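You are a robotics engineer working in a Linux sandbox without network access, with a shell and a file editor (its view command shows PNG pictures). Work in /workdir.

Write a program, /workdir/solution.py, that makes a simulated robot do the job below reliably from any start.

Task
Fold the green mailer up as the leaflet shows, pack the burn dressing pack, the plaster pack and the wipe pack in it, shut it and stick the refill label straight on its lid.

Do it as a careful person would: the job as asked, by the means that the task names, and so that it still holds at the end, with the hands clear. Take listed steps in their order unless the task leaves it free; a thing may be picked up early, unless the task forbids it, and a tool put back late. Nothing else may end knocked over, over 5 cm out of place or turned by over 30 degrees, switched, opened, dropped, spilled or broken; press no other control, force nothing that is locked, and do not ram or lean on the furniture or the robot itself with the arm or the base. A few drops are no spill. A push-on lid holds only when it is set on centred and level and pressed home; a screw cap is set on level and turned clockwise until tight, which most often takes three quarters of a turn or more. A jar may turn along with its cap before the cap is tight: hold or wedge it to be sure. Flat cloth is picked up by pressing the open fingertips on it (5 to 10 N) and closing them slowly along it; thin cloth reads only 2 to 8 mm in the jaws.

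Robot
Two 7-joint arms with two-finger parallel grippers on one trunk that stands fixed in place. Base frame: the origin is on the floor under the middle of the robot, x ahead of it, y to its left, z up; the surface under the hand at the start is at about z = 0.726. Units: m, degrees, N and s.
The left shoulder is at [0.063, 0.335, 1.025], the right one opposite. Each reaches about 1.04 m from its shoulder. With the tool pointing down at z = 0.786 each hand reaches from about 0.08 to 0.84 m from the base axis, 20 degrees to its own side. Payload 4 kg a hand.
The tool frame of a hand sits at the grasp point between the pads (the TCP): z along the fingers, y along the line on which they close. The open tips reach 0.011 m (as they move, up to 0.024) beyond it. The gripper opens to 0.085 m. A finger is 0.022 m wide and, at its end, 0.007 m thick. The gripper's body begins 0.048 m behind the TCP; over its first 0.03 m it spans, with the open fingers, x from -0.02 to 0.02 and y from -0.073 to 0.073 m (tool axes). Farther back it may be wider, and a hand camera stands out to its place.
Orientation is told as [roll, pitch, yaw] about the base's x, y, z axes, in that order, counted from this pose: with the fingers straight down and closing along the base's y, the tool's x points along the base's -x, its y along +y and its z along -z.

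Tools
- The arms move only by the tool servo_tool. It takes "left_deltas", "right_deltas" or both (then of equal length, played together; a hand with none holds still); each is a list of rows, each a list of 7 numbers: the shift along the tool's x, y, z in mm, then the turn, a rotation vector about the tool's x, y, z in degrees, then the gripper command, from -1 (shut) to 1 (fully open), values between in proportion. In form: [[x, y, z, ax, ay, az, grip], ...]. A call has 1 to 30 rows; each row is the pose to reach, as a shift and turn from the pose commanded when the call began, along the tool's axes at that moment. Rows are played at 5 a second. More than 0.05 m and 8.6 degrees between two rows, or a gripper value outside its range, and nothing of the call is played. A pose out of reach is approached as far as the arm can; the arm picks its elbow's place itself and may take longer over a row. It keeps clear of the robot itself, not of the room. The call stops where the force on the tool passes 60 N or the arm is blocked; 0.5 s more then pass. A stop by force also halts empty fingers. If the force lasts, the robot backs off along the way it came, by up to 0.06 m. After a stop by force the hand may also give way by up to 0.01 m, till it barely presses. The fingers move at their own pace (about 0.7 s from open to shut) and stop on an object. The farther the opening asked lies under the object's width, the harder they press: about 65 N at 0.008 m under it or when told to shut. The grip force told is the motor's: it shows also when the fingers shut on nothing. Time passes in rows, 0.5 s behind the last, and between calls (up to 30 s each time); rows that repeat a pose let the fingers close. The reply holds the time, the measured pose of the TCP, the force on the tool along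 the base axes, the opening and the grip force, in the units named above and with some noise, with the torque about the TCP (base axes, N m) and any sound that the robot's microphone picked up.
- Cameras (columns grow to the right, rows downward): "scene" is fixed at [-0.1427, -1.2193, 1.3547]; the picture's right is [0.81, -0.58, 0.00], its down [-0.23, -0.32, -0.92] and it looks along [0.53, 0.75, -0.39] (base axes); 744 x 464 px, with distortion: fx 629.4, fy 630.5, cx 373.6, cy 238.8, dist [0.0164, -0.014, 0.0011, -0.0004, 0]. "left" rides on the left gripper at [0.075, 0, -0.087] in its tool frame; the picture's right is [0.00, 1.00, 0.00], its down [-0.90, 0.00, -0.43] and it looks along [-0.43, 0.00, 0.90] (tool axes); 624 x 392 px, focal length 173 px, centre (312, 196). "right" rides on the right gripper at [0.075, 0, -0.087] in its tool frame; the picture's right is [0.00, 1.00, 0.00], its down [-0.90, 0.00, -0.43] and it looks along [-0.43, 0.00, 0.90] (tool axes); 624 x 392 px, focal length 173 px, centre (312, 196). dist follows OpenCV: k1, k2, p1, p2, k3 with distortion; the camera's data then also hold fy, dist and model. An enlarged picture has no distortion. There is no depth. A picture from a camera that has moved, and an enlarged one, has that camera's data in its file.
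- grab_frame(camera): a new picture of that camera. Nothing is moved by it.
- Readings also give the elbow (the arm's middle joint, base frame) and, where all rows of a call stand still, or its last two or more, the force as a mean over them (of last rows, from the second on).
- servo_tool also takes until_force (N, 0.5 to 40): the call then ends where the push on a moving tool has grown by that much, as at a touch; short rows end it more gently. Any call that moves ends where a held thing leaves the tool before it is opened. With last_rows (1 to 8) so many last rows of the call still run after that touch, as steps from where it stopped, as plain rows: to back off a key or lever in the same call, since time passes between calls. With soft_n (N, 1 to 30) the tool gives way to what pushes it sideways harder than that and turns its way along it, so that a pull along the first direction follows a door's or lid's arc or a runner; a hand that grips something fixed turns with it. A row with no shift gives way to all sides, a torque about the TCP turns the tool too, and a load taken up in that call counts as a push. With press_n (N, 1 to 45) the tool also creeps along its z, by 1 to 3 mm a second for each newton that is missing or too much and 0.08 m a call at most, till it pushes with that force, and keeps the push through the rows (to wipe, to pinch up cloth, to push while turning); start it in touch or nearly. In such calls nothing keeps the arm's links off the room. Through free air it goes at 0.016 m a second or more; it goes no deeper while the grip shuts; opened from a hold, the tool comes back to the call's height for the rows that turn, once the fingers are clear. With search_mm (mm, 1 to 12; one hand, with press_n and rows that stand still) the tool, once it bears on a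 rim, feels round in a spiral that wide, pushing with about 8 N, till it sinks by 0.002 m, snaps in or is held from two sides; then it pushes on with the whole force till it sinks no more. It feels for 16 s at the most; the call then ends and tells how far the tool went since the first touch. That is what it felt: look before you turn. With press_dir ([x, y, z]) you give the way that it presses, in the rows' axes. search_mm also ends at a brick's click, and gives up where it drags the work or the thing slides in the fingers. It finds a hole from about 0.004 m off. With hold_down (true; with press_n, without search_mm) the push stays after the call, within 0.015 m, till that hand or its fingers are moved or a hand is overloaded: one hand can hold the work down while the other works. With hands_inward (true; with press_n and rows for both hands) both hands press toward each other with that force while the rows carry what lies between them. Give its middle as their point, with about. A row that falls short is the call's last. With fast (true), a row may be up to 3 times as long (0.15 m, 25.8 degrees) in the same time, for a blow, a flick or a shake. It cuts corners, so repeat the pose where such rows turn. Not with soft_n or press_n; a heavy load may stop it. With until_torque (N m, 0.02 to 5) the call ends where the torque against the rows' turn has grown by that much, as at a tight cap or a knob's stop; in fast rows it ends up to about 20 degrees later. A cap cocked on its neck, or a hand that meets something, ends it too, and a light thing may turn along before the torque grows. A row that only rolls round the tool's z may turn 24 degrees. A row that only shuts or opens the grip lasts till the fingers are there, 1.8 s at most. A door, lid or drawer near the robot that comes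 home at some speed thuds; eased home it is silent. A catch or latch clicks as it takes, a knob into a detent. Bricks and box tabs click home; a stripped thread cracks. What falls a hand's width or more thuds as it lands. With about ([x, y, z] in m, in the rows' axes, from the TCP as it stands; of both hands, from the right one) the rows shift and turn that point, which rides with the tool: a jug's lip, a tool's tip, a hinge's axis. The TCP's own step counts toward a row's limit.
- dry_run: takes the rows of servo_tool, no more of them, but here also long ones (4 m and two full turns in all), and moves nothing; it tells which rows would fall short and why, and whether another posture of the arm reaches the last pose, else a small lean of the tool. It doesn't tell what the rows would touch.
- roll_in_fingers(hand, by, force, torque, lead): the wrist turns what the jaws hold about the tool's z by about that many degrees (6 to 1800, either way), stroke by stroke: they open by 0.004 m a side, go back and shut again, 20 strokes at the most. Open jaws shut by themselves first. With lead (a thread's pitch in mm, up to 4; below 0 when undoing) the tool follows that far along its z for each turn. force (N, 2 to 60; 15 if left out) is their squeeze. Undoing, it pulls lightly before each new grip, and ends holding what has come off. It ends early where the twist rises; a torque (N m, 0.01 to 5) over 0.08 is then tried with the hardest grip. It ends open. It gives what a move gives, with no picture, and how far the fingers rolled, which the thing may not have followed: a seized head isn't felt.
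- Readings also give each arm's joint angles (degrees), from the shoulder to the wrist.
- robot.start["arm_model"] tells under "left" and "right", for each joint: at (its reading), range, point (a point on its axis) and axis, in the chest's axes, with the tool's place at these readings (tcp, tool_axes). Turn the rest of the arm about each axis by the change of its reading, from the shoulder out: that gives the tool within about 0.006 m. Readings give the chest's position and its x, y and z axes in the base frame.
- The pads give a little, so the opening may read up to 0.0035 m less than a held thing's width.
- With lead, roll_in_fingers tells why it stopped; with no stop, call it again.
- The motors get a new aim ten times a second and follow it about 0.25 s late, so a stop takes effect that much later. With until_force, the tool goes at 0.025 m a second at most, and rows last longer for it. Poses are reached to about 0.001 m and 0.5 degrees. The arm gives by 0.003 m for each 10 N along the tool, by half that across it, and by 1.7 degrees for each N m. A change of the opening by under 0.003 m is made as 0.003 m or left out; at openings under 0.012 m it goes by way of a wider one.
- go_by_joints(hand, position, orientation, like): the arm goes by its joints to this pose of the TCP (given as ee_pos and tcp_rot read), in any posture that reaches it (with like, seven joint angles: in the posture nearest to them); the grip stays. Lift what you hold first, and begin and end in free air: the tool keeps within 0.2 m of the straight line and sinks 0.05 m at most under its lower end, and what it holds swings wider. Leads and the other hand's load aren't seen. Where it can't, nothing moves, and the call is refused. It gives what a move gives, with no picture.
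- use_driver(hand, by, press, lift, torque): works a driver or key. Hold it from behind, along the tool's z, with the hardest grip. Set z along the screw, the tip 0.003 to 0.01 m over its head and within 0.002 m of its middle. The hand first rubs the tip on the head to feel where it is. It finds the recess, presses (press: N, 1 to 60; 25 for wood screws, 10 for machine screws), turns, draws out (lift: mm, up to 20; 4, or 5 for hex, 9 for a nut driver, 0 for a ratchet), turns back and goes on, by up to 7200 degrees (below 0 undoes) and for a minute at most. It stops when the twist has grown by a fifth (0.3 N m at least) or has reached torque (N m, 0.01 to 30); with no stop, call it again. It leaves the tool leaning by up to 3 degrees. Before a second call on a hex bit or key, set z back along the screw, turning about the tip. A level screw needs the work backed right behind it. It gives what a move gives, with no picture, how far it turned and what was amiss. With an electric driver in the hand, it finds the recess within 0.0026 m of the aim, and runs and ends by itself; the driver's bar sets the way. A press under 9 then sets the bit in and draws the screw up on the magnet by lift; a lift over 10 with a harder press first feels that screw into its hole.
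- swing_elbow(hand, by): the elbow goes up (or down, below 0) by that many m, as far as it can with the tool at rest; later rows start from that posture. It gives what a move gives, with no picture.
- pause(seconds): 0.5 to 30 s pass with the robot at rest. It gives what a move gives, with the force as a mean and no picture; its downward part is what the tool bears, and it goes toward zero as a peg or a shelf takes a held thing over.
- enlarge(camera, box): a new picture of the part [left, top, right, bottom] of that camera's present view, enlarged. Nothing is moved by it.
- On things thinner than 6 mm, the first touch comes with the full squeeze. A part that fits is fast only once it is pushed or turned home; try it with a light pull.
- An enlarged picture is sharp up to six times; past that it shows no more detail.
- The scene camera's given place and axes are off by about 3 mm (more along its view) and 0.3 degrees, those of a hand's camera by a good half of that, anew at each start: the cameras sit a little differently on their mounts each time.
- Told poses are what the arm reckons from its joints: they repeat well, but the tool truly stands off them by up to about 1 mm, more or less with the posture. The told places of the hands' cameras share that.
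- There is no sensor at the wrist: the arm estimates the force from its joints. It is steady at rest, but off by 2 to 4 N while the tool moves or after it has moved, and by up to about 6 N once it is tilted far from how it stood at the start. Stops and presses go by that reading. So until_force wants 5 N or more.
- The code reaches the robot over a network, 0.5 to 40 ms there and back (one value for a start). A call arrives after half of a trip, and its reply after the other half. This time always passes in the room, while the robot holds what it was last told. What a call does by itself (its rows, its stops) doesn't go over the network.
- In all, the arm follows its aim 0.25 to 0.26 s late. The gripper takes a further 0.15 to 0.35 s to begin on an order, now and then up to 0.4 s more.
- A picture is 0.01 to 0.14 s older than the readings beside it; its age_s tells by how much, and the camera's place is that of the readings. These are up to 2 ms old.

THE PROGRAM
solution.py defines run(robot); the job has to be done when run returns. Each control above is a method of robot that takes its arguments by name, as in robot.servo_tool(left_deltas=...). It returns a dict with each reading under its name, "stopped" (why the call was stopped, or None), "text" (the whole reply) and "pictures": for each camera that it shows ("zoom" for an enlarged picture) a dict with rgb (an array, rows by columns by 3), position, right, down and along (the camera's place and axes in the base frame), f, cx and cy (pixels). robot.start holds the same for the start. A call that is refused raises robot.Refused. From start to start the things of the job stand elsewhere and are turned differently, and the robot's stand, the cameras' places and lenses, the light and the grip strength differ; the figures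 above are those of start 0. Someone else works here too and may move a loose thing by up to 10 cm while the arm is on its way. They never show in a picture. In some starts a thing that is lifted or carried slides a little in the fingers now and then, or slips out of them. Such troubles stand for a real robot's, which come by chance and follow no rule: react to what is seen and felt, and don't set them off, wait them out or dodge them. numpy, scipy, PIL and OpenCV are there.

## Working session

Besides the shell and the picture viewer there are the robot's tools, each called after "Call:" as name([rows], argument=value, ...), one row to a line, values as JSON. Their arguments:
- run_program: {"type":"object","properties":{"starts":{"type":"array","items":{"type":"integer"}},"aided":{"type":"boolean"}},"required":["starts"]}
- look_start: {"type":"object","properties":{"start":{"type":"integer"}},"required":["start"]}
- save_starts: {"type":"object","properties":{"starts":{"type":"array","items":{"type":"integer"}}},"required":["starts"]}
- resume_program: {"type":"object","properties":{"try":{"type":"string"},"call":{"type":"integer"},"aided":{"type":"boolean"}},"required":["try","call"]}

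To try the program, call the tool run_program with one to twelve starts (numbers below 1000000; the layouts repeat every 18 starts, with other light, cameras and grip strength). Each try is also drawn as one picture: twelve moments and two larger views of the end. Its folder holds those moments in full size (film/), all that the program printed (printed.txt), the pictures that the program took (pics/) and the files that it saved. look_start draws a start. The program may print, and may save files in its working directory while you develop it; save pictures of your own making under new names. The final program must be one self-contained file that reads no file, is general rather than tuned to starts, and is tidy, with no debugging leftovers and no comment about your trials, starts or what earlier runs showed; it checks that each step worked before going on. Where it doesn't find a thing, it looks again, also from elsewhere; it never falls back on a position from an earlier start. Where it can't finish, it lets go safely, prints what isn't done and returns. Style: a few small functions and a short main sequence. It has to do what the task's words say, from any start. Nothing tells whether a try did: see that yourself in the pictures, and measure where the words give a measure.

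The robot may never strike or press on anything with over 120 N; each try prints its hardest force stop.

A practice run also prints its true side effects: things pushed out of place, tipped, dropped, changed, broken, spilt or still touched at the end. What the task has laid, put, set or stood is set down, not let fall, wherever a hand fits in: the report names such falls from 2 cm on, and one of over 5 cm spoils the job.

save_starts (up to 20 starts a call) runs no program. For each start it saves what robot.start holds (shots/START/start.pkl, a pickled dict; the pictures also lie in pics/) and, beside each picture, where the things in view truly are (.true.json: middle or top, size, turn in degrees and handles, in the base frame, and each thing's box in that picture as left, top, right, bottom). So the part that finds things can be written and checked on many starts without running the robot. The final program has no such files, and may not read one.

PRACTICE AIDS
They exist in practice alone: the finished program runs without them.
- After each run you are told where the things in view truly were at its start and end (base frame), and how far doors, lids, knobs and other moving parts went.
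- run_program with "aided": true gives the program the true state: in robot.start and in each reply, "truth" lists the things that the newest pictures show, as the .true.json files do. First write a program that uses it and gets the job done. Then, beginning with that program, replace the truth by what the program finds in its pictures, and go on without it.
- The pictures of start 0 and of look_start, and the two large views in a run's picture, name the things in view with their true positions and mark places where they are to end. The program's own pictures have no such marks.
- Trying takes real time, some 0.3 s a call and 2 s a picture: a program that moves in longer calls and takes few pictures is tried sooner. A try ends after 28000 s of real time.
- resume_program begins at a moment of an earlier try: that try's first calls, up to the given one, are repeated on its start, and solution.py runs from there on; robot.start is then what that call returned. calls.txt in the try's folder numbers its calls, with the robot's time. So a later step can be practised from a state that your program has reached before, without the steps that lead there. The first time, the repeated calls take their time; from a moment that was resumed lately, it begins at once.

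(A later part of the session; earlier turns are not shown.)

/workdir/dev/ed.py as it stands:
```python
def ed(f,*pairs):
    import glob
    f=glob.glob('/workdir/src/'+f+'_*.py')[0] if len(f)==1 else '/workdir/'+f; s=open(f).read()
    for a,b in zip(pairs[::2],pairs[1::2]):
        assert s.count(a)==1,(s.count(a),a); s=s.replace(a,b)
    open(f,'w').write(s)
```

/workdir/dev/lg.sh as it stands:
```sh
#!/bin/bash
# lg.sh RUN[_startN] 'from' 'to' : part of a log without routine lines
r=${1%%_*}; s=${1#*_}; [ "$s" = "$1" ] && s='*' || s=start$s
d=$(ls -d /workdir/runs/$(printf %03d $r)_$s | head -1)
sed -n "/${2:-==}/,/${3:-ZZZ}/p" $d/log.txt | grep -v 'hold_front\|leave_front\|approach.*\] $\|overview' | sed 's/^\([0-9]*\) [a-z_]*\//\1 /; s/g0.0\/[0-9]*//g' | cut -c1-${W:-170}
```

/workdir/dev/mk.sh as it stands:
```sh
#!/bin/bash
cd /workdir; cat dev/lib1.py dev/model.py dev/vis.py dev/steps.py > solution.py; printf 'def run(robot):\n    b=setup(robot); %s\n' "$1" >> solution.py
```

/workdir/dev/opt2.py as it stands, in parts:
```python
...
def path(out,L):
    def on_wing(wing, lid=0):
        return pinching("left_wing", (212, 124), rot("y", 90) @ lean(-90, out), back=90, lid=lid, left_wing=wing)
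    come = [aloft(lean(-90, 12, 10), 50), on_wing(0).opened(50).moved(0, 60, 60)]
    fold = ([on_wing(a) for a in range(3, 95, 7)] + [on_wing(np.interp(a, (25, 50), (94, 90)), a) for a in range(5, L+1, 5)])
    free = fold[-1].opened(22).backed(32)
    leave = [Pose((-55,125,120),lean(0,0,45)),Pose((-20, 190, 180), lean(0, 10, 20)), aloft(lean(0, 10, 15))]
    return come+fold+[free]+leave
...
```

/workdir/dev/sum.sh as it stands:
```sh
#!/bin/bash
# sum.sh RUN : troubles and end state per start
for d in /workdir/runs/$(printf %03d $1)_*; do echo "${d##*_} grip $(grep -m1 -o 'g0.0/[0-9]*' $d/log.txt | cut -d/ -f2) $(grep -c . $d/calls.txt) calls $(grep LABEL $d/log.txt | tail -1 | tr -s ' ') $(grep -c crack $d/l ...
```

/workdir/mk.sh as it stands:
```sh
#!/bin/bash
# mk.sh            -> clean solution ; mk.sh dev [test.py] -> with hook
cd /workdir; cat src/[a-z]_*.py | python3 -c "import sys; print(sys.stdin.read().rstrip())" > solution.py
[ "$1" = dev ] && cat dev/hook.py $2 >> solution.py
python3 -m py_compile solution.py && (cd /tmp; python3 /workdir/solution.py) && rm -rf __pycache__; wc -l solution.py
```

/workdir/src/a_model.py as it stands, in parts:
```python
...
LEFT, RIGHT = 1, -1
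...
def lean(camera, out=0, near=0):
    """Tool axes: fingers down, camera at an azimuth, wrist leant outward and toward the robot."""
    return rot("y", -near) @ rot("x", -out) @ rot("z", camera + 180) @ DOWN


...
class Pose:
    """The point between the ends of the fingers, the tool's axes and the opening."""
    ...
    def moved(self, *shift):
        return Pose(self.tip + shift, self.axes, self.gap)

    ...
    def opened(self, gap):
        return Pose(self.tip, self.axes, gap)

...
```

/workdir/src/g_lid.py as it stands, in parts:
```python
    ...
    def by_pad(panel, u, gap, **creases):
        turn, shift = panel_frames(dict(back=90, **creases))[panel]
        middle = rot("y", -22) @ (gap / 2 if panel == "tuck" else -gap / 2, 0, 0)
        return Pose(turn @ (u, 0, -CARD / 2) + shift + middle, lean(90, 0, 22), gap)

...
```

```bash
cd /workdir; W=200 dev/lg.sh 71 'fold the tuck' '== lay' | sed 's/ dressing.*//; s/ plaster.*//; s/ wipe.*//'; dev/sum.sh 71; for s in 24 26 35; do echo "--- $s"; grep -B14 'did not click' runs/070_start$s/log.txt | grep 'roll_side\|!!' | grep -v 'leave_front\|hold_front\|stand_back' | sed 's/^\([0-9]*\) [a-z_]*\//\1 /' | cut -c1-170 | head -20; done
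```

```text
== fold the tuck flap after call 325
326 approach:361 t707 R[-18,-231,309]F[0,-1,0] q[10,24,29,83,-41,70,-55] box[627,-49,1,0] lbe=90 lfe=90 liw=99 llw=84 low=90 lwt=81 lid=23 rfe=90 riw=97 rlw=84 row=90 rwt=83
328 centre_box:977 t716 L[-10,129,34]F[1,-1,2]g56.9/0 R[-7,-131,35]F[2,1,2]g55.9/0 box[627,-49,1,0] rbe=90
329 centre_box:978 t717 L[-10,110,34]F[0,6,3]g56.9/1 R[-7,-110,35]F[0,-7,1]g56.4/1 box[628,-50,1,0] 
330 centre_box:980 t719 L[-10,111,34]F[1,5,2]g56.9/1 R[-8,-109,35]F[2,-6,0]g55.9/1 box[557,-44,0,0] 
331 centre_box:981 t722 L[-21,231,310]F[0,0,-2] R[-21,-230,310]F[1,-1,0] box[556,-44,0,0] rlw=83
  LOOK err [-2.8, 2.1, 0.0, -0.4]  2s
338 brace_box:1109 t734 L[80,2,54]F[-1,-1,0] box[556,-44,0,0] B=91
339 brace_box:1110 t735 L[73,3,54]F[-1,-2,1] box[551,-44,-1,0] 
340 fold_tuck:1129 t737 R[4,-152,210]F[0,-4,3]g46.0/0 box[551,-44,-1,0] 
341 pinch:370 t738 R[4,-97,210]F[-1,-4,2]g46.0/0 box[551,-44,-1,0] 
342 pinch:371 t740 R[3,-61,211]F[0,-2,2]g46.0/0 box[551,-44,-1,0] 
343 pinch:372 t742 R[2,-62,211]F[0,-2,2]g2.9/44 box[551,-44,0,0] llw=83 lid=22 rlw=82 tuck=1
344 fold_tuck:1131 t747 R[-20,-62,163]F[-4,-3,5]g3.2/45 box[554,-43,0,0] llw=84 lid=25 rwt=92 tuck=93
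345 fold_tuck:1132 t758 box[554,-42,0,0] B=90 llw=85 rlw=83
346 fold_tuck:1133 t760 R[-18,-63,185]F[0,-4,2]g2.9/44 box[551,-43,0,0] liw=98 llw=83 lid=23 rlw=81 tuck=59
347 release:382 t762 R[-18,-62,185]F[0,-4,0]g28.1/0 box[551,-43,0,0] lid=22 tuck=54
348 release:383 t763 R[-18,-108,185]F[-2,-4,1]g28.1/0 box[551,-43,0,0] 
349 fold_tuck:1135 t768 L[-16,232,310]F[2,0,-1] R[-19,-229,310]F[1,-1,0] box[551,-43,0,0] 
  LOOK err [-0.7, -0.4, 0.0, -0.3] tuck=55/54 2s
== shut the lid after call 353
356 brace_box:1109 t783 L[82,-1,54]F[0,1,1] box[551,-43,0,0] 
357 brace_box:1110 t784 L[73,1,55]F[-2,-2,1] box[548,-44,-1,0] 
358 shut_lid:1160 t787 R[-14,1,207]F[2,0,1]g80.8/0 box[548,-44,-1,0] 
359 shut_lid:1161 t790 R[-4,1,151]F[0,0,1]g80.4/0 box[548,-44,-1,0] 
360 shut_lid:1162 t791 R[4,1,148]F[4,0,16]g60.7/30 box[517,-42,0,0] llw=82 lwt=82 rlw=55 rwt=95 tuck=58
361 shut_lid:1163 t795 R[5,1,140]F[-5,1,39]g65.5/32 box[531,-38,0,0] liw=95 lwt=85 lid=23 rlw=53 tuck=66
362 shut_lid:1164 t796 R[6,1,130]F[4,4,44]g70.3/32 box[531,-38,0,0] F=90 lwt=86 lid=24 rlw=52 rwt=96 tuck=76
363 shut_lid:1165 t798 R[5,1,128]F[6,1,50]g70.3/34 box[524,-38,0,0] lwt=87 rlw=51 tuck=77
364 shut_lid:1166 t801 R[6,1,122]F[1,2,9]g78.5/11 box[514,-38,0,0] B=91 liw=91 lwt=89 lid=23 rlw=48 rwt=95 tuck=82
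!! Trying to shut the lid: a move stopped: stopped in row 12 (right hand): the force on the tool passed its limit at 64 N (the readings are from after the stop); the commanded pose is now the measured
365 release:382 t802 L[107,-7,54]F[-1,-2,1] box[514,-37,0,0] tuck=80
366 release:383 t804 L[123,30,99]F[-1,-2,-1] box[514,-37,0,0] riw=84 rlw=47
367 let_go:397 t806 L[122,29,310]F[0,0,0] box[514,-37,0,0] rlw=46
368 release:382 t808 R[0,0,118]F[-1,1,11]g85.6/2 box[520,-37,0,0] B=90 lid=24 rlw=45 tuck=84
369 release:383 t809 R[-11,0,166]F[1,0,1]g85.2/0 box[504,-39,-1,0] lid=23 tuck=54
370 let_go:397 t811 R[-10,1,303]F[1,0,0]g85.2/0 box[504,-39,-1,0] 
  LOOK err [0.0, -2.6, 0.0, 1.4]  4s
== shut the lid after call 382
385 centre_box:977 t840 L[-11,127,35]F[0,0,2]g55.9/0 R[-5,-132,35]F[1,0,1]g55.9/0 box[504,-39,-1,0] 
386 centre_box:978 t841 L[-11,110,34]F[0,6,1]g55.9/2 R[-14,-110,34]F[0,-7,2]g55.9/1 box[509,-41,1,0] riw=85 rwt=94
387 centre_box:980 t843 L[-11,110,34]F[0,5,1]g55.9/1 R[-13,-110,34]F[-2,-6,2]g55.9/1 box[559,-43,0,0] 
388 centre_box:981 t846 L[-19,231,310]F[1,0,1] R[-27,-229,310]F[0,-1,1] box[558,-44,1,0] llw=79 lid=20 rlw=52
  LOOK err [-2.2, 1.6, 0.0, -0.3]  2s
395 brace_box:1109 t857 L[81,1,54]F[-1,-1,0] box[558,-44,1,0] 
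396 brace_box:1110 t858 L[74,2,54]F[1,-2,0] box[553,-44,1,0] 
397 shut_lid:1160 t861 R[-13,2,207]F[1,1,0]g80.4/0 box[553,-44,1,0] 
398 shut_lid:1161 t864 R[-4,2,152]F[2,2,1]g80.8/0 box[553,-44,1,0] rlw=51
399 shut_lid:1162 t866 R[4,2,148]F[3,0,16]g61.2/28 box[522,-43,1,0] liw=84 llw=55 lwt=95 lid=22 rwt=95 tuck=57
400 shut_lid:1163 t868 R[5,2,141]F[-8,-1,40]g65.5/32 box[536,-38,1,0] llw=54 lid=23 rlw=50 tuck=64
401 shut_lid:1164 t870 R[6,1,130]F[3,0,45]g70.8/31 box[536,-38,1,0] llw=53 lwt=96 lid=24 rlw=49 tuck=76
402 shut_lid:1165 t872 R[5,2,129]F[8,1,52]g70.8/34 box[528,-39,1,0] llw=52 rlw=48 tuck=77
403 shut_lid:1166 t874 R[5,2,125]F[-1,-2,12]g74.0/13 box[522,-38,1,0] llw=50 lwt=95 lid=23 rlw=46 tuck=78
!! Trying to shut the lid: a move stopped: stopped in row 10 (right hand): the force on the tool passed its limit at 64 N (the readings are from after the stop); the commanded pose is now the measured
404 release:382 t876 L[105,-5,55]F[0,-1,1] box[522,-38,1,0] llw=49
405 release:383 t877 L[120,32,99]F[-1,0,-1] box[522,-38,1,0] liw=85 llw=48
406 let_go:397 t880 L[120,31,309]F[1,-1,0] box[522,-38,1,0] llw=47 riw=84 rlw=45
407 release:382 t881 R[3,2,119]F[0,0,6]g85.2/1 box[523,-38,1,0] tuck=85
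408 release:383 t883 R[-11,2,170]F[0,2,1]g84.8/0 box[510,-40,1,0] llw=46 lid=22 tuck=54
409 let_go:397 t884 R[-9,2,304]F[2,1,1]g84.8/0 box[510,-40,1,0] 
  LOOK err [0.5, -2.9, 0.0, -0.1]  4s
== shut the lid after call 421
424 centre_box:977 t913 L[-7,128,34]F[3,1,2]g55.9/0 R[-8,-132,34]F[1,0,0]g56.4/0 box[510,-40,1,0] 
425 centre_box:978 t914 L[-15,109,34]F[0,6,2]g55.9/0 R[-15,-110,34]F[0,-8,2]g56.9/1 box[518,-42,1,0] lwt=94 riw=85 rwt=94
426 centre_box:980 t916 L[-14,109,34]F[0,4,1]g55.9/1 R[-15,-110,34]F[-1,-4,1]g56.9/1 box[562,-43,0,0] 
427 centre_box:981 t919 L[-26,230,309]F[1,-1,0] R[-27,-230,310]F[2,0,0] box[561,-44,0,0] llw=50 lid=21 rlw=52
  LOOK err [-1.8, 2.4, 0.0, 0.2]  2s
434 brace_box:1109 t930 L[82,3,54]F[-1,-1,1] box[561,-44,0,0] 
435 brace_box:1110 t931 L[73,2,54]F[1,-1,2] box[557,-44,0,0] 
436 shut_lid:1160 t934 R[-13,2,206]F[2,3,1]g80.0/0 box[556,-44,0,0] 
437 shut_lid:1161 t937 R[-3,2,151]F[0,0,0]g80.0/0 box[556,-44,0,0] 
438 shut_lid:1162 t939 R[4,2,147]F[4,1,16]g61.6/29 box[526,-42,0,0] B=91 lwt=95 lid=22 rlw=51 rwt=95 tuck=56
439 shut_lid:1163 t941 R[2,2,144]F[-3,0,42]g63.6/32 box[543,-37,0,0] llw=49 lid=23 rlw=50 tuck=60
440 shut_lid:1164 t943 R[3,2,130]F[6,2,43]g70.8/33 box[543,-37,0,0] llw=48 lid=24 rlw=49 rwt=96 tuck=74
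441 shut_lid:1165 t945 R[3,2,128]F[8,1,48]g70.8/35 box[535,-38,0,0] llw=46 lwt=96 rlw=47 tuck=75
442 shut_lid:1166 t947 R[3,3,124]F[2,1,10]g74.4/12 box[528,-38,0,0] llw=44 lwt=95 lid=23 rlw=45 rwt=95 tuck=77
!! Trying to shut the lid: a move stopped: stopped in row 11 (right hand): the force on the tool passed its limit at 65 N (the readings are from after the stop); the commanded pose is now the measured
443 release:382 t949 L[102,-3,54]F[-1,-3,2] box[528,-38,0,0] llw=43 rlw=44 tuck=76
444 release:383 t950 L[117,34,99]F[-1,-2,1] box[528,-38,0,0] 
445 let_go:397 t953 L[118,34,308]F[-2,-2,0] box[528,-38,0,0] llw=42 lid=24 riw=84 rlw=42
446 release:382 t954 R[0,3,118]F[1,3,6]g85.2/0 box[529,-38,0,0] llw=41 tuck=84
447 release:383 t956 R[-12,2,169]F[2,0,0]g85.2/0 box[515,-39,0,0] lid=23 tuck=54
448 let_go:397 t958 R[-10,2,304]F[1,0,1]g85.2/0 box[515,-39,0,0] 
  LOOK err [-0.3, -4.0, 0.0, -0.4]  4s
== shut the lid after call 460
463 centre_box:977 t986 L[-7,128,34]F[0,-2,1]g55.6/0 R[-10,-131,34]F[0,-2,2]g56.9/0 box[515,-41,0,0] 
464 centre_box:978 t987 L[-16,109,34]F[0,4,-1]g55.9/0 R[-18,-110,34]F[0,-5,2]g56.9/0 box[524,-42,0,0] liw=86 lwt=94 riw=85
465 centre_box:980 t989 L[-16,109,34]F[0,6,0]g55.9/0 R[-17,-110,34]F[0,-5,2]g56.9/0 box[564,-43,0,0] rwt=94
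466 centre_box:981 t992 L[-28,231,309]F[-1,-1,0] R[-29,-230,310]F[0,1,0] box[563,-44,0,0] llw=51 lid=21 rlw=52
  LOOK err [-2.0, 1.4, 0.0, 0.0]  2s
473 brace_box:1109 t1003 L[81,2,55]F[-3,0,1] box[563,-44,0,0] B=90
474 brace_box:1110 t1004 L[74,0,55]F[1,-2,0] box[558,-44,1,0] 
475 shut_lid:1160 t1007 R[-14,2,207]F[1,0,2]g80.8/0 box[558,-44,1,0] 
476 shut_lid:1161 t1010 R[-3,2,152]F[1,0,1]g80.8/0 box[558,-44,1,0] rlw=51
477 shut_lid:1162 t1012 R[4,1,148]F[3,0,15]g61.6/29 box[526,-42,1,0] llw=50 lwt=95 lid=23 rwt=95 tuck=56
478 shut_lid:1163 t1015 R[4,1,143]F[-6,0,40]g64.3/32 box[542,-37,1,0] liw=85 llw=49 lid=24 rlw=50 tuck=60
479 shut_lid:1164 t1017 R[5,1,129]F[4,0,42]g71.6/33 box[542,-37,1,0] llw=47 rlw=48 rwt=96 tuck=74
480 shut_lid:1165 t1018 R[3,1,128]F[8,0,47]g71.6/35 box[537,-38,0,0] llw=46 lwt=96 lid=25 rlw=47
481 shut_lid:1166 t1020 R[4,1,125]F[-1,1,12]g75.1/13 box[526,-37,0,0] llw=44 lwt=95 lid=24 rlw=44 rwt=95 tuck=76
!! Trying to shut the lid: a move stopped: stopped in row 9 (right hand): the force on the tool passed its limit at 61 N (the readings are from after the stop); the commanded pose is now the measured 
482 release:382 t1022 L[106,-6,55]F[0,-2,2] box[526,-37,0,0] llw=43 tuck=77
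483 release:383 t1023 L[121,31,99]F[-1,-1,0] box[526,-37,0,0] 
484 let_go:397 t1026 L[121,32,310]F[-1,-1,1] box[526,-37,0,0] llw=42 riw=84 rlw=43
485 release:382 t1027 R[2,1,118]F[1,1,4]g84.8/1 box[529,-37,0,0] rlw=42 tuck=84
486 release:383 t1029 R[-12,0,170]F[0,1,1]g84.8/0 box[515,-37,0,0] lid=23 tuck=54
487 let_go:397 t1031 R[-9,0,303]F[0,0,1]g84.8/0 box[515,-37,0,0] 
  LOOK err [0.4, -3.9, 0.0, 0.3]  5s
== shut the lid after call 499
502 centre_box:977 t1060 L[-8,129,34]F[0,-1,2]g56.9/0 R[-7,-130,34]F[1,-1,2]g56.9/0 box[515,-40,0,0] 
503 centre_box:978 t1061 L[-17,109,35]F[1,6,4]g56.9/0 R[-15,-110,35]F[1,-8,2]g56.9/0 box[524,-40,0,0] liw=86 lwt=94 riw=85 rwt=94
504 centre_box:980 t1063 L[-16,110,35]F[-2,4,3]g56.9/0 R[-16,-109,34]F[0,-6,2]g56.9/0 box[563,-44,0,0] lwt=93
505 centre_box:981 t1066 L[-28,231,310]F[0,-1,0] R[-28,-230,310]F[1,0,-1] box[563,-44,0,0] llw=53 lid=21 rlw=52
  LOOK err [-2.1, 2.1, 0.0, 0.1]  2s
512 brace_box:1109 t1077 L[81,2,54]F[-3,0,3] box[563,-44,0,0] 
513 brace_box:1110 t1078 L[74,2,54]F[-1,-2,2] box[558,-44,0,0] llw=52
514 shut_lid:1160 t1081 R[-13,3,206]F[1,0,2]g80.0/0 box[558,-44,0,0] 
515 shut_lid:1161 t1084 R[-3,2,152]F[2,1,2]g80.0/0 box[558,-44,0,0] rlw=51
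516 shut_lid:1162 t1086 R[4,2,147]F[4,-1,13]g61.9/29 box[528,-43,0,0] B=91 llw=50 lwt=95 lid=22 rwt=95 tuck=55
517 shut_lid:1163 t1089 R[3,2,143]F[-5,-1,43]g63.6/32 box[544,-38,0,0] B=90 liw=85 llw=49 lid=23 rlw=50 tuck=58
518 shut_lid:1164 t1090 R[4,2,129]F[5,1,41]g71.6/34 box[544,-38,0,0] llw=48 lid=24 rlw=49 rwt=96 tuck=73
519 shut_lid:1165 t1092 R[2,2,128]F[8,1,48]g72.0/35 box[537,-39,0,0] B=91 llw=46 lwt=96 rlw=47
520 shut_lid:1166 t1094 R[6,2,123]F[-2,0,9]g77.5/14 box[523,-37,0,0] llw=44 lwt=95 lid=23 rlw=45 rwt=95 tuck=79
!! Trying to shut the lid: a move stopped: stopped in row 10 (right hand): the force on the tool passed its limit at 62 N (the readings are from after the stop); the commanded pose is now the measured
521 release:382 t1096 L[109,-5,54]F[-2,-2,1] box[523,-37,0,0] llw=43 rlw=44 tuck=78
522 release:383 t1097 L[124,33,99]F[0,-3,0] box[523,-37,0,0] lid=24
523 let_go:397 t1100 L[124,30,309]F[-1,-2,2] box[523,-36,0,0] llw=42 riw=84 rlw=42 tuck=77
524 release:382 t1101 R[3,2,117]F[-1,2,4]g85.2/0 box[526,-37,0,0] llw=41 tuck=86
525 release:383 t1102 R[-11,2,169]F[0,-1,1]g85.2/0 box[513,-38,0,0] lid=23 tuck=54
526 let_go:397 t1104 R[-9,2,304]F[0,-1,0]g85.2/0 box[513,-38,0,0] 
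!! Stopped, as a step keeps failing. Not done: shut the lid, lay the label on the lid, press the label on
start28 grip 40 526 calls  
     364 shut the lid: a move stopped: stopped in row 12 (right hand): the force on the tool passed its limit at 64 N (
     403 shut the lid: a move stopped: stopped in row 10 (right hand): the force on the tool passed its limit at 64 N (
     442 shut the lid: a move stopped: stopped in row 11 (right hand): the force on the tool passed its limit at 65 N (
     481 shut the lid: a move stopped: stopped in row 9 (right hand): the force on the tool passed its limit at 61 N (t
     520 shut the lid: a move stopped: stopped in row 10 (right hand): the force on the tool passed its limit at 62 N (
     526 s a step keeps failing. Not done: shut the lid, lay the label on the lid, press the label on
--- 24
118 roll_side:950 t312 R[-11,-228,68]F[-1,0,-1]g30.1/0 box[611,-2,-1,0] B=86
119 roll_side:951 t318 R[-11,-95,54]F[0,-4,3]g37.2/16 box[610,-2,-1,0] rfe=93 riw=14 row=86 rwt=93
120 roll_side:951 t323 R[-11,-82,20]F[0,0,5]g36.9/1 box[611,-2,-1,0] rbe=90 rfe=92 riw=54 row=90 rwt=99
121 roll_side:953 t326 R[-4,-87,22]F[-3,5,0]g25.7/30 box[612,-4,0,1] F=89 low=1 rfe=90 riw=70 row=89 rwt=93
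122 roll_side:954 t331 R[-3,-88,23]F[-4,6,0]g24.5/27 box[612,-4,0,1] riw=75 rwt=90
123 roll_side:953 t334 R[2,-89,22]F[0,5,-1]g22.0/35 box[609,-4,-1,1] F=90 riw=83 rwt=84
124 roll_side:954 t339 R[2,-90,22]F[-1,4,-1]g20.1/33 box[610,-4,-1,1] riw=90 rwt=80
125 roll_side:953 t342 R[3,-89,22]F[1,4,-1]g20.8/31 box[609,-4,-1,1] riw=87 rwt=81
126 roll_side:954 t346 R[3,-90,22]F[1,5,1]g19.5/26 box[610,-4,-1,1] riw=92 rwt=78
127 roll_side:957 t352 R[-17,-228,310]F[-1,0,1]g0.0/29 box[609,-3,-1,0] riw=93
!! Trying to roll the right wall in: the side wall's tabs did not click home.
149 roll_side:950 t408 R[-11,-113,104]F[-1,1,0]g30.1/0 box[612,-4,-1,0] rbe=88 riw=54 row=51 rwt=57
150 roll_side:951 t414 R[-12,-90,51]F[-2,-9,0]g43.7/4 box[613,-2,0,0] B=86 rbe=91 rfe=92 riw=60 row=90 rwt=70
151 roll_side:951 t418 R[-9,-99,31]F[-1,-18,19]g54.9/19 box[613,2,0,0] rbe=93 rfe=94 riw=80 rwt=85
152 roll_side:953 t421 R[-2,-101,27]F[-3,-4,6]g53.6/14 box[614,1,0,0] rbe=92 rfe=93 riw=94 rwt=75
153 roll_side:954 t426 R[3,-99,22]F[1,-6,-1]g52.4/8 box[611,-3,-1,2] low=2 rfe=92 riw=101 rwt=72
154 roll_side:953 t429 R[1,-100,23]F[0,-5,0]g52.4/8 box[611,-2,0,1] low=1 riw=102 rwt=71
155 roll_side:954 t434 R[0,-102,24]F[1,-7,-1]g51.2/10 box[612,-1,0,1] riw=104 rwt=70
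156 roll_side:953 t437 R[1,-101,23]F[2,-5,-1]g50.8/10 box[612,0,0,1] 
157 roll_side:954 t442 R[1,-103,23]F[0,-7,2]g48.7/10 box[612,0,0,0] rbe=91 riw=108 rwt=69
--- 26
118 roll_side:950 t301 R[-13,-228,68]F[1,4,-1]g29.9/0 box[606,-1,0,0] B=85
119 roll_side:951 t308 R[-12,-97,57]F[0,1,9]g33.1/5 box[606,2,0,0] rfe=95 riw=8 row=85 rwt=92
120 roll_side:951 t312 R[-4,-84,36]F[3,-1,23]g45.4/16 box[605,2,0,0] B=86 rbe=90 rfe=90 riw=63 row=89 rwt=99
121 roll_side:953 t316 R[0,-83,33]F[-1,12,10]g47.5/17 box[606,-3,0,0] riw=64 rwt=98
122 roll_side:954 t320 R[7,-83,23]F[2,5,-4]g52.9/12 box[601,-9,-2,1] 
123 roll_side:953 t323 R[6,-83,24]F[2,7,-6]g52.6/12 box[602,-9,-2,1] low=1
124 roll_side:954 t328 R[6,-84,23]F[2,7,-6]g53.6/11 box[602,-9,-2,1] 
125 roll_side:953 t331 R[6,-83,24]F[3,8,-5]g53.3/12 box[603,-9,-2,1] 
126 roll_side:954 t336 R[6,-83,24]F[2,7,-7]g53.6/12 box[602,-9,-2,1] 
127 roll_side:957 t346 R[-19,-227,310]F[1,2,-2]g0.0/28 box[608,-6,-1,4] B=85 F=89 low=2 lwt=2
!! Trying to roll the right wall in: the side wall's tabs did not click home.
--- 35
126 roll_side:954 t330 R[3,-84,15]F[0,1,6]g58.4/3 box[609,-36,-1,0]  >> stopped in row 13 (right hand): the held thing left the tool; the commanded pose is now the measur
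127 roll_side:954 t332 R[3,-83,17]F[1,1,3]g57.6/4 box[609,-37,-1,0]  >> stopped in row 6 (right hand): the held thing left the tool; the commanded pose is now the measure
128 roll_side:954 t334 R[-1,-82,24]F[0,1,4]g52.4/1 box[611,-38,-1,0]  >> stopped in row 6 (right hand): the held thing left the tool; the commanded pose is now the measur
129 roll_side:954 t335 R[0,-82,24]F[-2,3,3]g52.8/2 box[611,-39,-1,0] 
130 roll_side:953 t338 R[0,-82,24]F[0,4,5]g52.4/2 box[611,-39,-1,0] 
131 roll_side:954 t342 R[2,-83,16]F[0,0,4]g58.8/2 box[610,-39,-1,0]  >> stopped in row 18 (right hand): the held thing left the tool; the commanded pose is now the measur
132 roll_side:954 t344 R[0,-82,24]F[-2,2,4]g52.0/6 box[611,-39,-1,0] 
133 roll_side:953 t347 R[0,-82,24]F[-2,4,6]g52.0/6 box[611,-39,-1,0] riw=65 rwt=97
134 roll_side:954 t352 R[1,-82,21]F[0,0,4]g54.8/6 box[611,-39,-1,0] riw=66 rwt=96 >> stopped in row 20 (right hand): the held thing left the tool; the commanded pose is n
135 roll_side:954 t353 R[0,-82,23]F[-1,2,3]g52.4/6 box[611,-40,-1,0] 
136 roll_side:957 t363 R[-18,-216,309]F[0,0,1]g0.0/17 box[610,-41,-1,2] B=84 low=2 lid=0
!! Trying to roll the right wall in: the side wall's tabs did not click home.
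```

```bash
cd /workdir && python3 - <<'E'
import sys; sys.path.insert(0,'dev')
from ed import ed
ed('g','''    catch = Pose((-6, 0, 152), lean(90, 0, 12), 80)
    stops = (45, 90), (50, 122), (62, 122), (69, 108)''','''    catch = Pose(by_pad("lid", 250, 0, lid=box["lid"]).tip - (4, 0, 38), lean(90, 0, 3), 68)
    stops = (48, 114), (51, 122), (62, 122), (69, 108)''',
'catch.moved(-10, 0, 55)]','catch.moved(0, 0, 65)]',
'{RIGHT: [catch]}','{RIGHT: [catch, catch.opened(50).moved(-9, 0, -3)]}')
E
./mk.sh dev dev/x1.py; for d in runs/070_*; do echo "--- $d $(grep -m1 -o 'g0.0/[0-9]*' $d/log.txt)"; for w in right left; do sed -n "/== roll the $w/,\$p" $d/log.txt | grep 'roll_side:95[134]' | head -4 | sed 's/^[0-9]* [a-z_]*\/roll_side:9//; s/ t[0-9]* / /; s/ box[^ ]*//; s/ [rl][bf]e=[0-9]*//g; s/ >>.*click.*/ CLICK/; s/ >>.*/ >>/' | tr '\n' '|' | cut -c1-270; echo; done; done | grep .
```

```text
1416 solution.py
--- runs/070_start18 g0.0/50
51 R[-13,-93,56]F[-2,-4,9]g32.0/10 B=86 riw=10 row=90 rwt=99|51 R[-12,-82,18]F[-3,-1,2]g35.9/1 riw=55|53 R[-2,-94,21]F[-6,1,0]g9.6/32 B=87 F=89 riw=100 rwt=81 CLICK|54 R[0,-94,19]F[-5,-3,-6]g9.6/31 B=88 riw=98 rwt=82|
51 L[-12,94,58]F[-1,3,10]g32.8/3 liw=5 low=90 lwt=86|51 L[-12,83,20]F[-2,2,4]g34.8/2 liw=55 lwt=99|53 L[-2,96,21]F[-3,-1,1]g9.1/54 liw=108 lwt=72|54 L[-2,96,21]F[-5,-1,1]g9.6/54 F=89 liw=107 lwt=74|
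--- runs/070_start24 g0.0/28
51 R[-11,-95,54]F[0,-4,3]g37.2/16 riw=14 row=86 rwt=93|51 R[-11,-82,20]F[0,0,5]g36.9/1 riw=54 row=90 rwt=99|53 R[-4,-87,22]F[-3,5,0]g25.7/30 F=89 low=1 riw=70 row=89 rwt=93|54 R[-3,-88,23]F[-4,6,0]g24.5/27 riw=75 rwt=90|
51 L[-10,97,56]F[-2,3,10]g33.5/4 liw=8 low=85 lwt=94|51 L[-12,83,18]F[0,-1,4]g36.0/0 liw=55 low=90 lwt=99|53 L[-3,87,22]F[-4,-7,1]g24.8/30 liw=74 low=89 lwt=91|54 L[-3,89,22]F[-4,-5,1]g22.9/30 liw=81 lwt=86|
--- runs/070_start26 g0.0/19
51 R[-12,-97,57]F[0,1,9]g33.1/5 riw=8 row=85 rwt=92|51 R[-4,-84,36]F[3,-1,23]g45.4/16 B=86 riw=63 row=89 rwt=99|53 R[0,-83,33]F[-1,12,10]g47.5/17 riw=64 rwt=98|54 R[7,-83,23]F[2,5,-4]g52.9/12 |
51 L[-11,97,57]F[1,0,12]g33.8/5 liw=8 low=85 lwt=94|51 L[-11,82,19]F[0,-3,4]g36.4/1 liw=55 low=90 lwt=99|53 L[-2,87,23]F[-3,-4,2]g22.0/28 liw=84 low=89 lwt=83|54 L[-1,90,22]F[-2,-4,-2]g18.7/23 F=89 liw=94 lwt=76|
--- runs/070_start27 g0.0/70
51 R[-11,-94,55]F[2,2,6]g33.6/7 B=86 riw=9 row=88 rwt=98|51 R[-12,-83,19]F[0,-2,5]g34.4/2 riw=56 row=90 rwt=99|53 R[0,-95,20]F[-1,0,-2]g9.6/6 riw=109 rwt=71|54 R[1,-95,17]F[3,-2,-2]g9.6/7 B=88 F=91 riw=95 rwt=86 CLICK|
51 L[-11,94,55]F[-2,4,6]g33.3/5 liw=8 low=88 lwt=98|51 L[-12,82,20]F[-3,5,6]g36.0/3 liw=53 low=90 lwt=99|53 L[-5,95,21]F[-5,1,1]g9.6/20 liw=110 lwt=70|54 L[-4,95,19]F[-4,1,-2]g9.6/22 F=89 liw=96 lwt=85 CLICK|
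--- runs/070_start28 g0.0/36
51 R[-12,-94,57]F[0,-4,12]g33.6/5 B=83 riw=9 row=89 rwt=86|51 R[-12,-82,17]F[1,2,4]g36.7/1 B=86 riw=55 row=90 rwt=99|53 R[2,-95,20]F[-2,1,4]g9.6/2 riw=99 rwt=81 CLICK|53 R[4,-95,20]F[0,2,1]g9.6/1 B=88|
51 L[-12,93,57]F[1,-1,6]g33.6/4 liw=6 low=90 lwt=88|51 L[-10,82,20]F[3,2,4]g36.0/2 liw=54 lwt=99|53 L[-1,95,21]F[-1,0,-1]g9.6/8 liw=110 lwt=70|54 L[-1,95,21]F[-1,1,-3]g9.6/30 F=89 liw=100 lwt=81 CLICK|
--- runs/070_start29 g0.0/20
51 R[-12,-97,56]F[4,-3,9]g35.6/13 riw=13 row=84 rwt=88|51 R[-11,-83,19]F[2,-3,5]g34.8/1 B=86 riw=55 row=90 rwt=99|53 R[-7,-96,20]F[-2,0,0]g9.7/22 F=88 riw=110 rwt=70|54 R[-6,-95,17]F[-2,1,-3]g9.7/27 B=88 low=1 riw=96 rwt=85 CLICK|
51 L[-12,98,55]F[-1,2,8]g35.6/11 liw=9 low=82 lwt=93|51 L[-12,82,19]F[0,1,3]g36.7/1 liw=53 low=90 lwt=99|53 L[-6,96,20]F[-3,-1,-1]g9.7/27 F=89 liw=106 lwt=74|54 L[-6,95,19]F[-3,-2,-1]g9.7/17 liw=98 lwt=82 CLICK|
--- runs/070_start31 g0.0/56
51 R[-11,-94,57]F[2,0,7]g32.5/4 riw=6 row=90 rwt=92|51 R[-11,-82,19]F[0,0,3]g35.9/1 B=86 riw=54 rwt=99|53 R[-5,-95,20]F[-4,1,0]g9.6/15 F=89 riw=110 rwt=70|54 R[-4,-95,18]F[-2,1,-4]g9.6/8 B=88 F=90 riw=93 rwt=87 CLICK|
51 L[-12,94,56]F[1,2,8]g32.0/3 liw=6 low=90 lwt=96|51 L[-10,82,18]F[1,4,5]g36.4/2 liw=54 lwt=99|53 L[-3,95,20]F[-2,2,3]g9.6/6 liw=108 lwt=72|54 L[-2,95,19]F[0,4,-3]g9.6/7 F=91 liw=94 lwt=87 CLICK|
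--- runs/070_start33 g0.0/21
51 R[-12,-95,56]F[-1,-4,8]g37.2/18 riw=27 row=85 rwt=81|51 R[-11,-82,20]F[-2,-5,6]g34.9/1 B=85 riw=60 row=90 rwt=94|53 R[-6,-91,22]F[-2,1,1]g18.3/27 B=86 F=89 low=1 riw=94 row=89 rwt=77|54 R[-6,-94,20]F[-2,-2,-1]g9.7/6 riw=110 row=90 rwt=70|
51 L[-11,97,57]F[1,5,11]g33.6/3 liw=8 low=85 lwt=94|51 L[-11,83,20]F[0,1,3]g34.9/1 liw=55 low=90 lwt=99|53 L[-8,90,22]F[-4,-2,1]g20.0/30 liw=90 low=89 lwt=79|54 L[-6,95,20]F[-5,-1,-1]g10.4/9 F=89 liw=110 low=90 lwt=69|
--- runs/070_start34 g0.0/69
51 R[-10,-95,55]F[0,-1,8]g33.6/9 riw=11 row=87 rwt=94|51 R[-11,-82,19]F[0,-1,1]g36.7/1 B=86 riw=54 row=90 rwt=99 >>|51 R[-10,-82,18]F[-1,-2,4]g36.7/2 riw=55|53 R[-7,-89,23]F[-8,2,2]g19.9/65 F=89 low=1 riw=89 row=89 rwt=80|
51 L[-14,99,57]F[-2,5,9]g33.1/5 liw=8 low=82 lwt=94|51 L[-11,84,18]F[-1,1,0]g38.4/1 liw=55 low=90 lwt=99|53 L[-7,90,23]F[-8,-1,3]g19.2/64 liw=92 low=89 lwt=78|54 L[-7,95,19]F[-8,-2,-3]g9.6/28 F=89 liw=104 low=90 lwt=76|
--- runs/070_start35 g0.0/17
51 R[-11,-94,56]F[0,1,14]g37.2/13 riw=24 row=85 rwt=78|51 R[-5,-81,27]F[3,-1,14]g48.4/5 B=86 riw=63 row=89 rwt=98|53 R[-1,-82,26]F[0,10,5]g50.4/6 riw=64|54 R[2,-82,20]F[0,1,5]g54.4/3 riw=63 row=90 >>|
51 L[-12,96,54]F[1,3,0]g36.8/14 liw=11 low=84 lwt=93 >>|51 L[-12,83,19]F[-3,2,2]g36.4/0 liw=55 low=90 lwt=99|53 L[-8,95,19]F[-7,-2,-1]g9.6/12 F=89 liw=105 lwt=75|54 L[-5,95,16]F[-4,0,-5]g9.6/3 F=90 liw=89 lwt=91 CLICK|
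```

Call:
resume_program(try="070_start28", call=325, aided=true)

```text
start 28: the program ran to its end; ended at 927 s after 99 calls; force stops 0; side effects: none; picture: runs/072_start28/film.png
truly, at the start (base frame, m): green mailer middle [0.582, -0.061, 0.723], turned -82.0 degrees; burn dressing pack middle [0.589, -0.516, 0.734], turned 109.0 degrees; green mailer inside top [0.586, -0.06, 0.725], turned -82.0 degrees; plaster pack middle [0.668, -0.489, 0.734], turned 107.0 degrees; wipe pack middle [0.509, -0.543, 0.734], turned 111.0 degrees; refill label middle [0.614, 0.28, 0.797], turned -115.0 degrees; refill tray middle [0.589, -0.516, 0.729], turned 109.0 degrees; green mailer left outer wall middle [0.563, 0.071, 0.723], turned to 0.0 degrees (shut 90.0, open 0.0); green mailer right inner wall middle [0.612, -0.267, 0.723], turned to 0.0 degrees (shut 90.0, open 0.0); green mailer left front ear middle [0.471, 0.047, 0.723], turned to -0.0 degrees (shut 90.0, open 0.0); green mailer left wall top middle [0.557, 0.108, 0.723], turned to 0.0 degrees (shut 90.0, open 0.0); green mailer front wall middle [0.487, -0.075, 0.723], turned to 0.0 degrees (shut 90.0, open 0.0); green mailer left inner wall middle [0.552, 0.145, 0.723], turned to 0.0 degrees (shut 90.0, open 0.0); green mailer left back ear middle [0.658, 0.074, 0.723], turned to 0.0 degrees (shut 90.0, open 0.0); green mailer back wall middle [0.677, -0.047, 0.723], turned to -0.0 degrees (shut 90.0, open 0.0); green mailer right wall top middle [0.607, -0.23, 0.723], turned to 0.0 degrees (shut 90.0, open 0.0)
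truly, at the end (base frame, m): refill label middle [0.634, -0.054, 0.792], turned -92.0 degrees; green mailer lid middle [0.629, -0.04, 0.79], turned to 91.5 degrees (shut 90.0, open 0.0); green mailer right wall top middle [0.624, -0.135, 0.793], turned to 82.7 degrees (shut 90.0, open 0.0); green mailer left wall top middle [0.631, 0.055, 0.793], turned to 80.8 degrees (shut 90.0, open 0.0); green mailer front wall middle [0.566, -0.038, 0.758], turned to 89.4 degrees (shut 90.0, open 0.0); green mailer tuck flap middle [0.569, -0.038, 0.757], turned to 88.1 degrees (shut 90.0, open 0.0); green mailer right lid wing middle [0.626, -0.127, 0.764], turned to 89.1 degrees (shut 90.0, open 0.0); green mailer back wall middle [0.689, -0.042, 0.758], turned to 90.7 degrees (shut 90.0, open 0.0); green mailer right inner wall middle [0.625, -0.131, 0.759], turned to 96.7 degrees (shut 90.0, open 0.0); green mailer left lid wing middle [0.632, 0.047, 0.764], turned to 89.1 degrees (shut 90.0, open 0.0); green mailer right outer wall middle [0.624, -0.138, 0.758], turned to 89.6 degrees (shut 90.0, open 0.0); green mailer left inner wall middle [0.631, 0.051, 0.759], turned to 98.5 degrees (shut 90.0, open 0.0); green mailer left outer wall middle [0.631, 0.058, 0.758], turned to 89.7 degrees (shut 90.0, open 0.0); label feeder middle [0.647, 0.264, 0.759], turned -115.0 degrees; mailer leaflet middle [1.02, -0.067, 0.855], turned -92.0 degrees
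truly, parts that move: green mailer left outer wall turns from 90 (shut) to 0 (open) degrees: 0 at the start, 0 to 90.3 on the way, 89.7 at the end; green mailer right inner wall turns from 90 (shut) to 0 (open) degrees: 0 at the start, 0 to 96.7 on the way, 96.7 at the end; green mailer left front ear turns from 90 (shut) to 0 (open) degrees: -0 at the start, -0 to 90 on the way, 90 at the end; green mailer left wall top turns from 90 (shut) to 0 (open) degrees: 0 at the start, 0 to 80.8 on the way, 80.8 at the end; green mailer front wall turns from 90 (shut) to 0 (open) degrees: 0 at the start, 0 to 90.1 on the way, 89.4 at the end; green mailer left inner wall turns from 90 (shut) to 0 (open) degrees: 0 at the start, 0 to 98.6 on the way, 98.5 at the end; green mailer left back ear turns from 90 (shut) to 0 (open) degrees: 0 at the start, 0 to 0 on the way, 0 at the end; green mailer back wall turns from 90 (shut) to 0 (open) degrees: -0 at the start, -0 to 91.1 on the way, 90.7 at the end
```

```bash
cd /workdir; W=200 dev/lg.sh 72 'shut the' 'LOOK' | sed 's/ dressing.*//; s/ plaster.*//; s/ wipe.*//' | head -20; dev/sum.sh 72; grep LOOK runs/072*/log.txt | tail -3
```

```text
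== shut the lid after call 353
356 brace_box:1109 t783 L[82,1,54]F[-1,-1,0] box[551,-44,0,0] 
357 brace_box:1110 t784 L[73,1,55]F[-2,-1,0] box[548,-44,0,0] 
358 shut_lid:1160 t787 R[14,1,207]F[0,2,4]g68.4/0 box[548,-44,0,0] 
359 shut_lid:1161 t791 R[2,1,139]F[-2,2,6]g50.4/2 box[549,-44,0,0] llw=87 lid=34 rlw=87 tuck=118
360 shut_lid:1162 t793 R[-19,1,118]F[0,2,4]g48.8/1 box[548,-44,0,0] B=91 llw=88 lid=44 rlw=88 tuck=115
361 shut_lid:1163 t795 R[-18,1,113]F[-2,3,3]g48.8/2 box[549,-43,-1,0] lid=46 tuck=119
362 shut_lid:1163 t796 R[-17,1,111]F[-3,4,5]g48.4/1 box[550,-43,0,0] lid=47 tuck=120
363 shut_lid:1164 t798 R[-20,1,97]F[-2,2,7]g49.2/4 box[550,-43,0,0] lid=57 tuck=121
364 shut_lid:1165 t800 R[-24,1,92]F[1,0,4]g49.6/4 box[545,-44,0,0] llw=89 lid=62 rlw=89 tuck=118
365 shut_lid:1166 t804 R[-42,2,57]F[0,3,4]g70.3/2 box[546,-45,0,0] F=89 lid=89 tuck=90
366 shut_lid:1167 t808 L[-15,230,309]F[0,3,1] R[-42,2,100]F[1,1,0]g70.1/0 box[546,-45,0,0] 
367 shut_lid:1168 t812 R[-39,2,90]F[1,2,1] box[545,-45,0,0] lid=91 tuck=88
368 shut_lid:1169 t815 R[-15,-229,309]F[0,0,0] box[545,-45,0,0] 
  LOOK err [0.5, -0.4, 0.0, -0.2] lid=89/91 tuck=90/88 2s
start28 grip 40 424 calls  LABEL [1.2 5.9 0. ] 0.9 
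  LOOK err [80.7, 2.2, 0.0, 0.2]  2s
  LOOK err [3.8, 4.6, 0.0, 0.5]  2s
  LOOK err [0.8, -2.2, 0.0, -0.3] lid=114/92 2s
```

```bash
cd /workdir; W=170 dev/lg.sh 72 'lay the' 'LABEL' | sed 's/ dressing.*//; s/ plaster.*//; s/ wipe.*//' | head -8; sed -n '1,/^def overview/p' src/c_vision.py; sed -n '/^def mailer_outlines/,/^def look/p' src/c_vision.py
```

```text
== lay the label on the lid after call 372
373 approach:361 t822 R[-20,-230,309]F[1,0,1] q[-62,48,-100,98,-139,-65,54] rfe=90
375 centre_box:977 t829 L[-8,129,35]F[1,-2,1]g56.4/0 R[-8,-130,35]F[0,-1,1]g56.9/0 
376 centre_box:978 t830 L[-7,110,35]F[2,6,2]g56.4/0 R[-7,-110,35]F[0,-5,3]g56.9/1 
377 centre_box:980 t832 L[77,111,35]F[0,4,1]g56.4/0 R[76,-108,35]F[-1,-4,5]g56.9/1 
378 centre_box:981 t836 L[65,230,309]F[1,-1,0] R[65,-229,309]F[2,0,1] tuck=89
  LOOK err [80.7, 2.2, 0.0, 0.2]  2s
389 lay_label:1244 t853 L[53,313,214]F[1,1,1] R[-15,331,116]F[0,-4,0]g22.3/0 

# ---------------------------------------------------------------- seeing

CELL = 4.0
GRID = np.stack(np.meshgrid(np.arange(240, 1040, CELL), np.arange(-900, 900, CELL),
                            indexing="ij"), -1)


def cells(points):
    index = ((points[..., :2] - GRID[0, 0]) / CELL).round().astype(int)
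    return tuple(np.moveaxis(index.clip(0, np.subtract(GRID.shape[:2], 1)), -1, 0))


def patch(us, vs, count=12):
    """Points spread over a rectangle."""
    return level(np.stack(np.meshgrid(np.linspace(*us, count), np.linspace(*vs, count)), -1), 0)


def rectangle(us, vs):
    return patch(us, vs, 2).reshape(4, 3)[[0, 1, 3, 2]]


class View:
    """A hand camera's picture. Its colours are log ratios, counted from those of the table."""

    def __init__(self, picture, table_z, tint=None):
        self.eye, self.focal = vec(*picture["position"]) * 1000, picture["f"]
        self.axes = vec(picture["right"], picture["down"], picture["along"])
        self.centre = vec(picture["cx"], picture["cy"]) - 0.5
        r, g, b = cv2.split(np.log(cv2.GaussianBlur(picture["rgb"].astype("f4"), (0, 0), 0.7) + 3))
        self.colours = np.dstack([r - g, b - g, (r + g + b) / 3])
        self.tint = self.table_tint(table_z) if tint is None else tint
        self.colours -= self.tint
        red, blue, light = cv2.split(self.colours)
        green = np.clip(8 * np.minimum(-red - 0.2, 0.1 - blue - 0.35 * red), -1, 1)
        green[(light < -1.2) & (green < 0.5) | (light < -2.4)] = 0
        self.scores = {"green": green, "pale": -green,
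                       "warm": np.where(light > -1.7, np.tanh(8 * (red - 0.08)), -1),
                       "blue": np.where(light > -1.7, np.tanh(7 * (blue - red.clip(-0.18) - 0.36)), -1)}

    def table_tint(self, table_z):
        seen = self.sample(self.colours, patch((460, 840), (-700, 500), 80) + (0, 0, table_z))
        seen = seen[(seen[..., 0] > -0.2) & (seen[..., 2] > 4)]
        check(len(seen), "the table is not in view")
        tint = np.median(seen, 0)
        for _ in range(5):
            off = np.linalg.norm((seen - tint)[:, :2], axis=1)
            tint = np.median(seen[off <= np.median(off)], 0)
        return tint

    def project(self, points):
        seen = (points - self.eye) @ self.axes.T
        return self.centre + self.focal * seen[..., :2] / np.maximum(seen[..., 2:], 10)

    def sample(self, image, points):
        return cv2.remap(image, self.project(points).astype("f4"), None, cv2.INTER_LINEAR,
                         borderValue=(np.nan,) * 3)

    def cover(self, colour, outlines):
        """How much of a colour the near faces of some cards take in, less the other colours."""
        mask = np.zeros(self.colours.shape[:2], "u1")
        for outline in outlines:
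            normal = np.linalg.svd(outline - outline[0])[2][2]
            face = outline + normal * np.sign((self.eye - outline[0]) @ normal) * CARD / 2
            cv2.fillPoly(mask, [(self.project(face) * 16).round().astype("i4")], 255, cv2.LINE_AA, 4)
        return float((mask * self.scores[colour]).sum(dtype=float))


def snapshot(rig, side, around=None):
    """A hand camera's view, enlarged on some points if they are given."""
    view = View(rig.call("grab_frame", camera=HANDS[side])["pictures"][HANDS[side]], rig.table_z)
    if around is None:
        return view
    spots, size = view.project(around).reshape(-1, 2), vec(*view.colours.shape[1::-1])
    corners = np.r_[(spots.min(0) - 12).clip(0, size - 60), (spots.max(0) + 12).clip(60, size)]
    reply = rig.call("enlarge", camera=HANDS[side], box=corners.astype(int).tolist())
    return View(reply["pictures"]["zoom"], rig.table_z, view.tint)


def overview(rig, side, y, x=520):
def mailer_outlines(box):
    frames = panel_frames(box)
    return [to_world(box, level(panel[3], 0) @ frames[name][0].T + frames[name][1])
            for name, panel in PANELS.items()]


def search(views, colour, shape, z, allowed=True):
    """Tries a flat shape all over the table in every turn; gives its best frame and mean score."""
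    plan = np.max([np.nan_to_num(view.sample(view.scores[colour], level(GRID, z)), nan=-0.5)
                   for view in views], 0)
    plan, found = np.where(allowed, plan, -1), []
    for yaw in range(-180, 180, 6):
        stamp = np.zeros((161, 161), "f4")
        for outline in shape(dict(x=0, y=0, z=0, yaw=yaw)):
            cv2.fillPoly(stamp, [(outline[:, 1::-1] / CELL + 80).round().astype("i4")], 1)
        match = cv2.filter2D(plan, -1, stamp / stamp.sum(), borderType=cv2.BORDER_CONSTANT)
        found.append((match.max(), *GRID.reshape(-1, 2)[match.argmax()], yaw))
    score, x, y, yaw = max(found)
    return dict(x=x, y=y, z=z, yaw=yaw), score


def fit(views, colour, shape, frame, polish=600, **steps):
    """Changes a frame's values, by ever smaller steps, till its shape covers a colour best."""
    def changed(counts):
        return {**frame, **{name: frame[name] + n * steps[name] for name, n in zip(steps, counts)}}

    def misfit(counts):
        trial = changed(counts)
        outlines, likely = shape(trial), all(-10 <= trial.get(name, 0) <= 115 for name in PANELS)
        doubt = 2000 * sum(abs(trial[name] - frame[name]) for name in steps if name in PANELS)
        return doubt - sum(view.cover(colour, outlines) for view in views) if likely else 1e12

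    steps = {"x": 6, "y": 6, "yaw": 3, **steps}
    counts, ways = np.zeros(len(steps)), np.eye(len(steps))
    best = misfit(counts)
    for scale in (1, 0.5, 0.25):
        before = None
        while best != before:
            before = best
            for way in np.r_[ways, -ways] * scale:
                if (value := misfit(counts + way)) < best:
                    counts, best = counts + way, value
    found = optimize.minimize(misfit, counts, method="Nelder-Mead", options=dict(
        initial_simplex=np.r_[[counts], counts + ways / 2], xatol=0.02, fatol=np.inf, maxfev=polish))
    return changed(found.x)


def look(rig, box, **creases):
```

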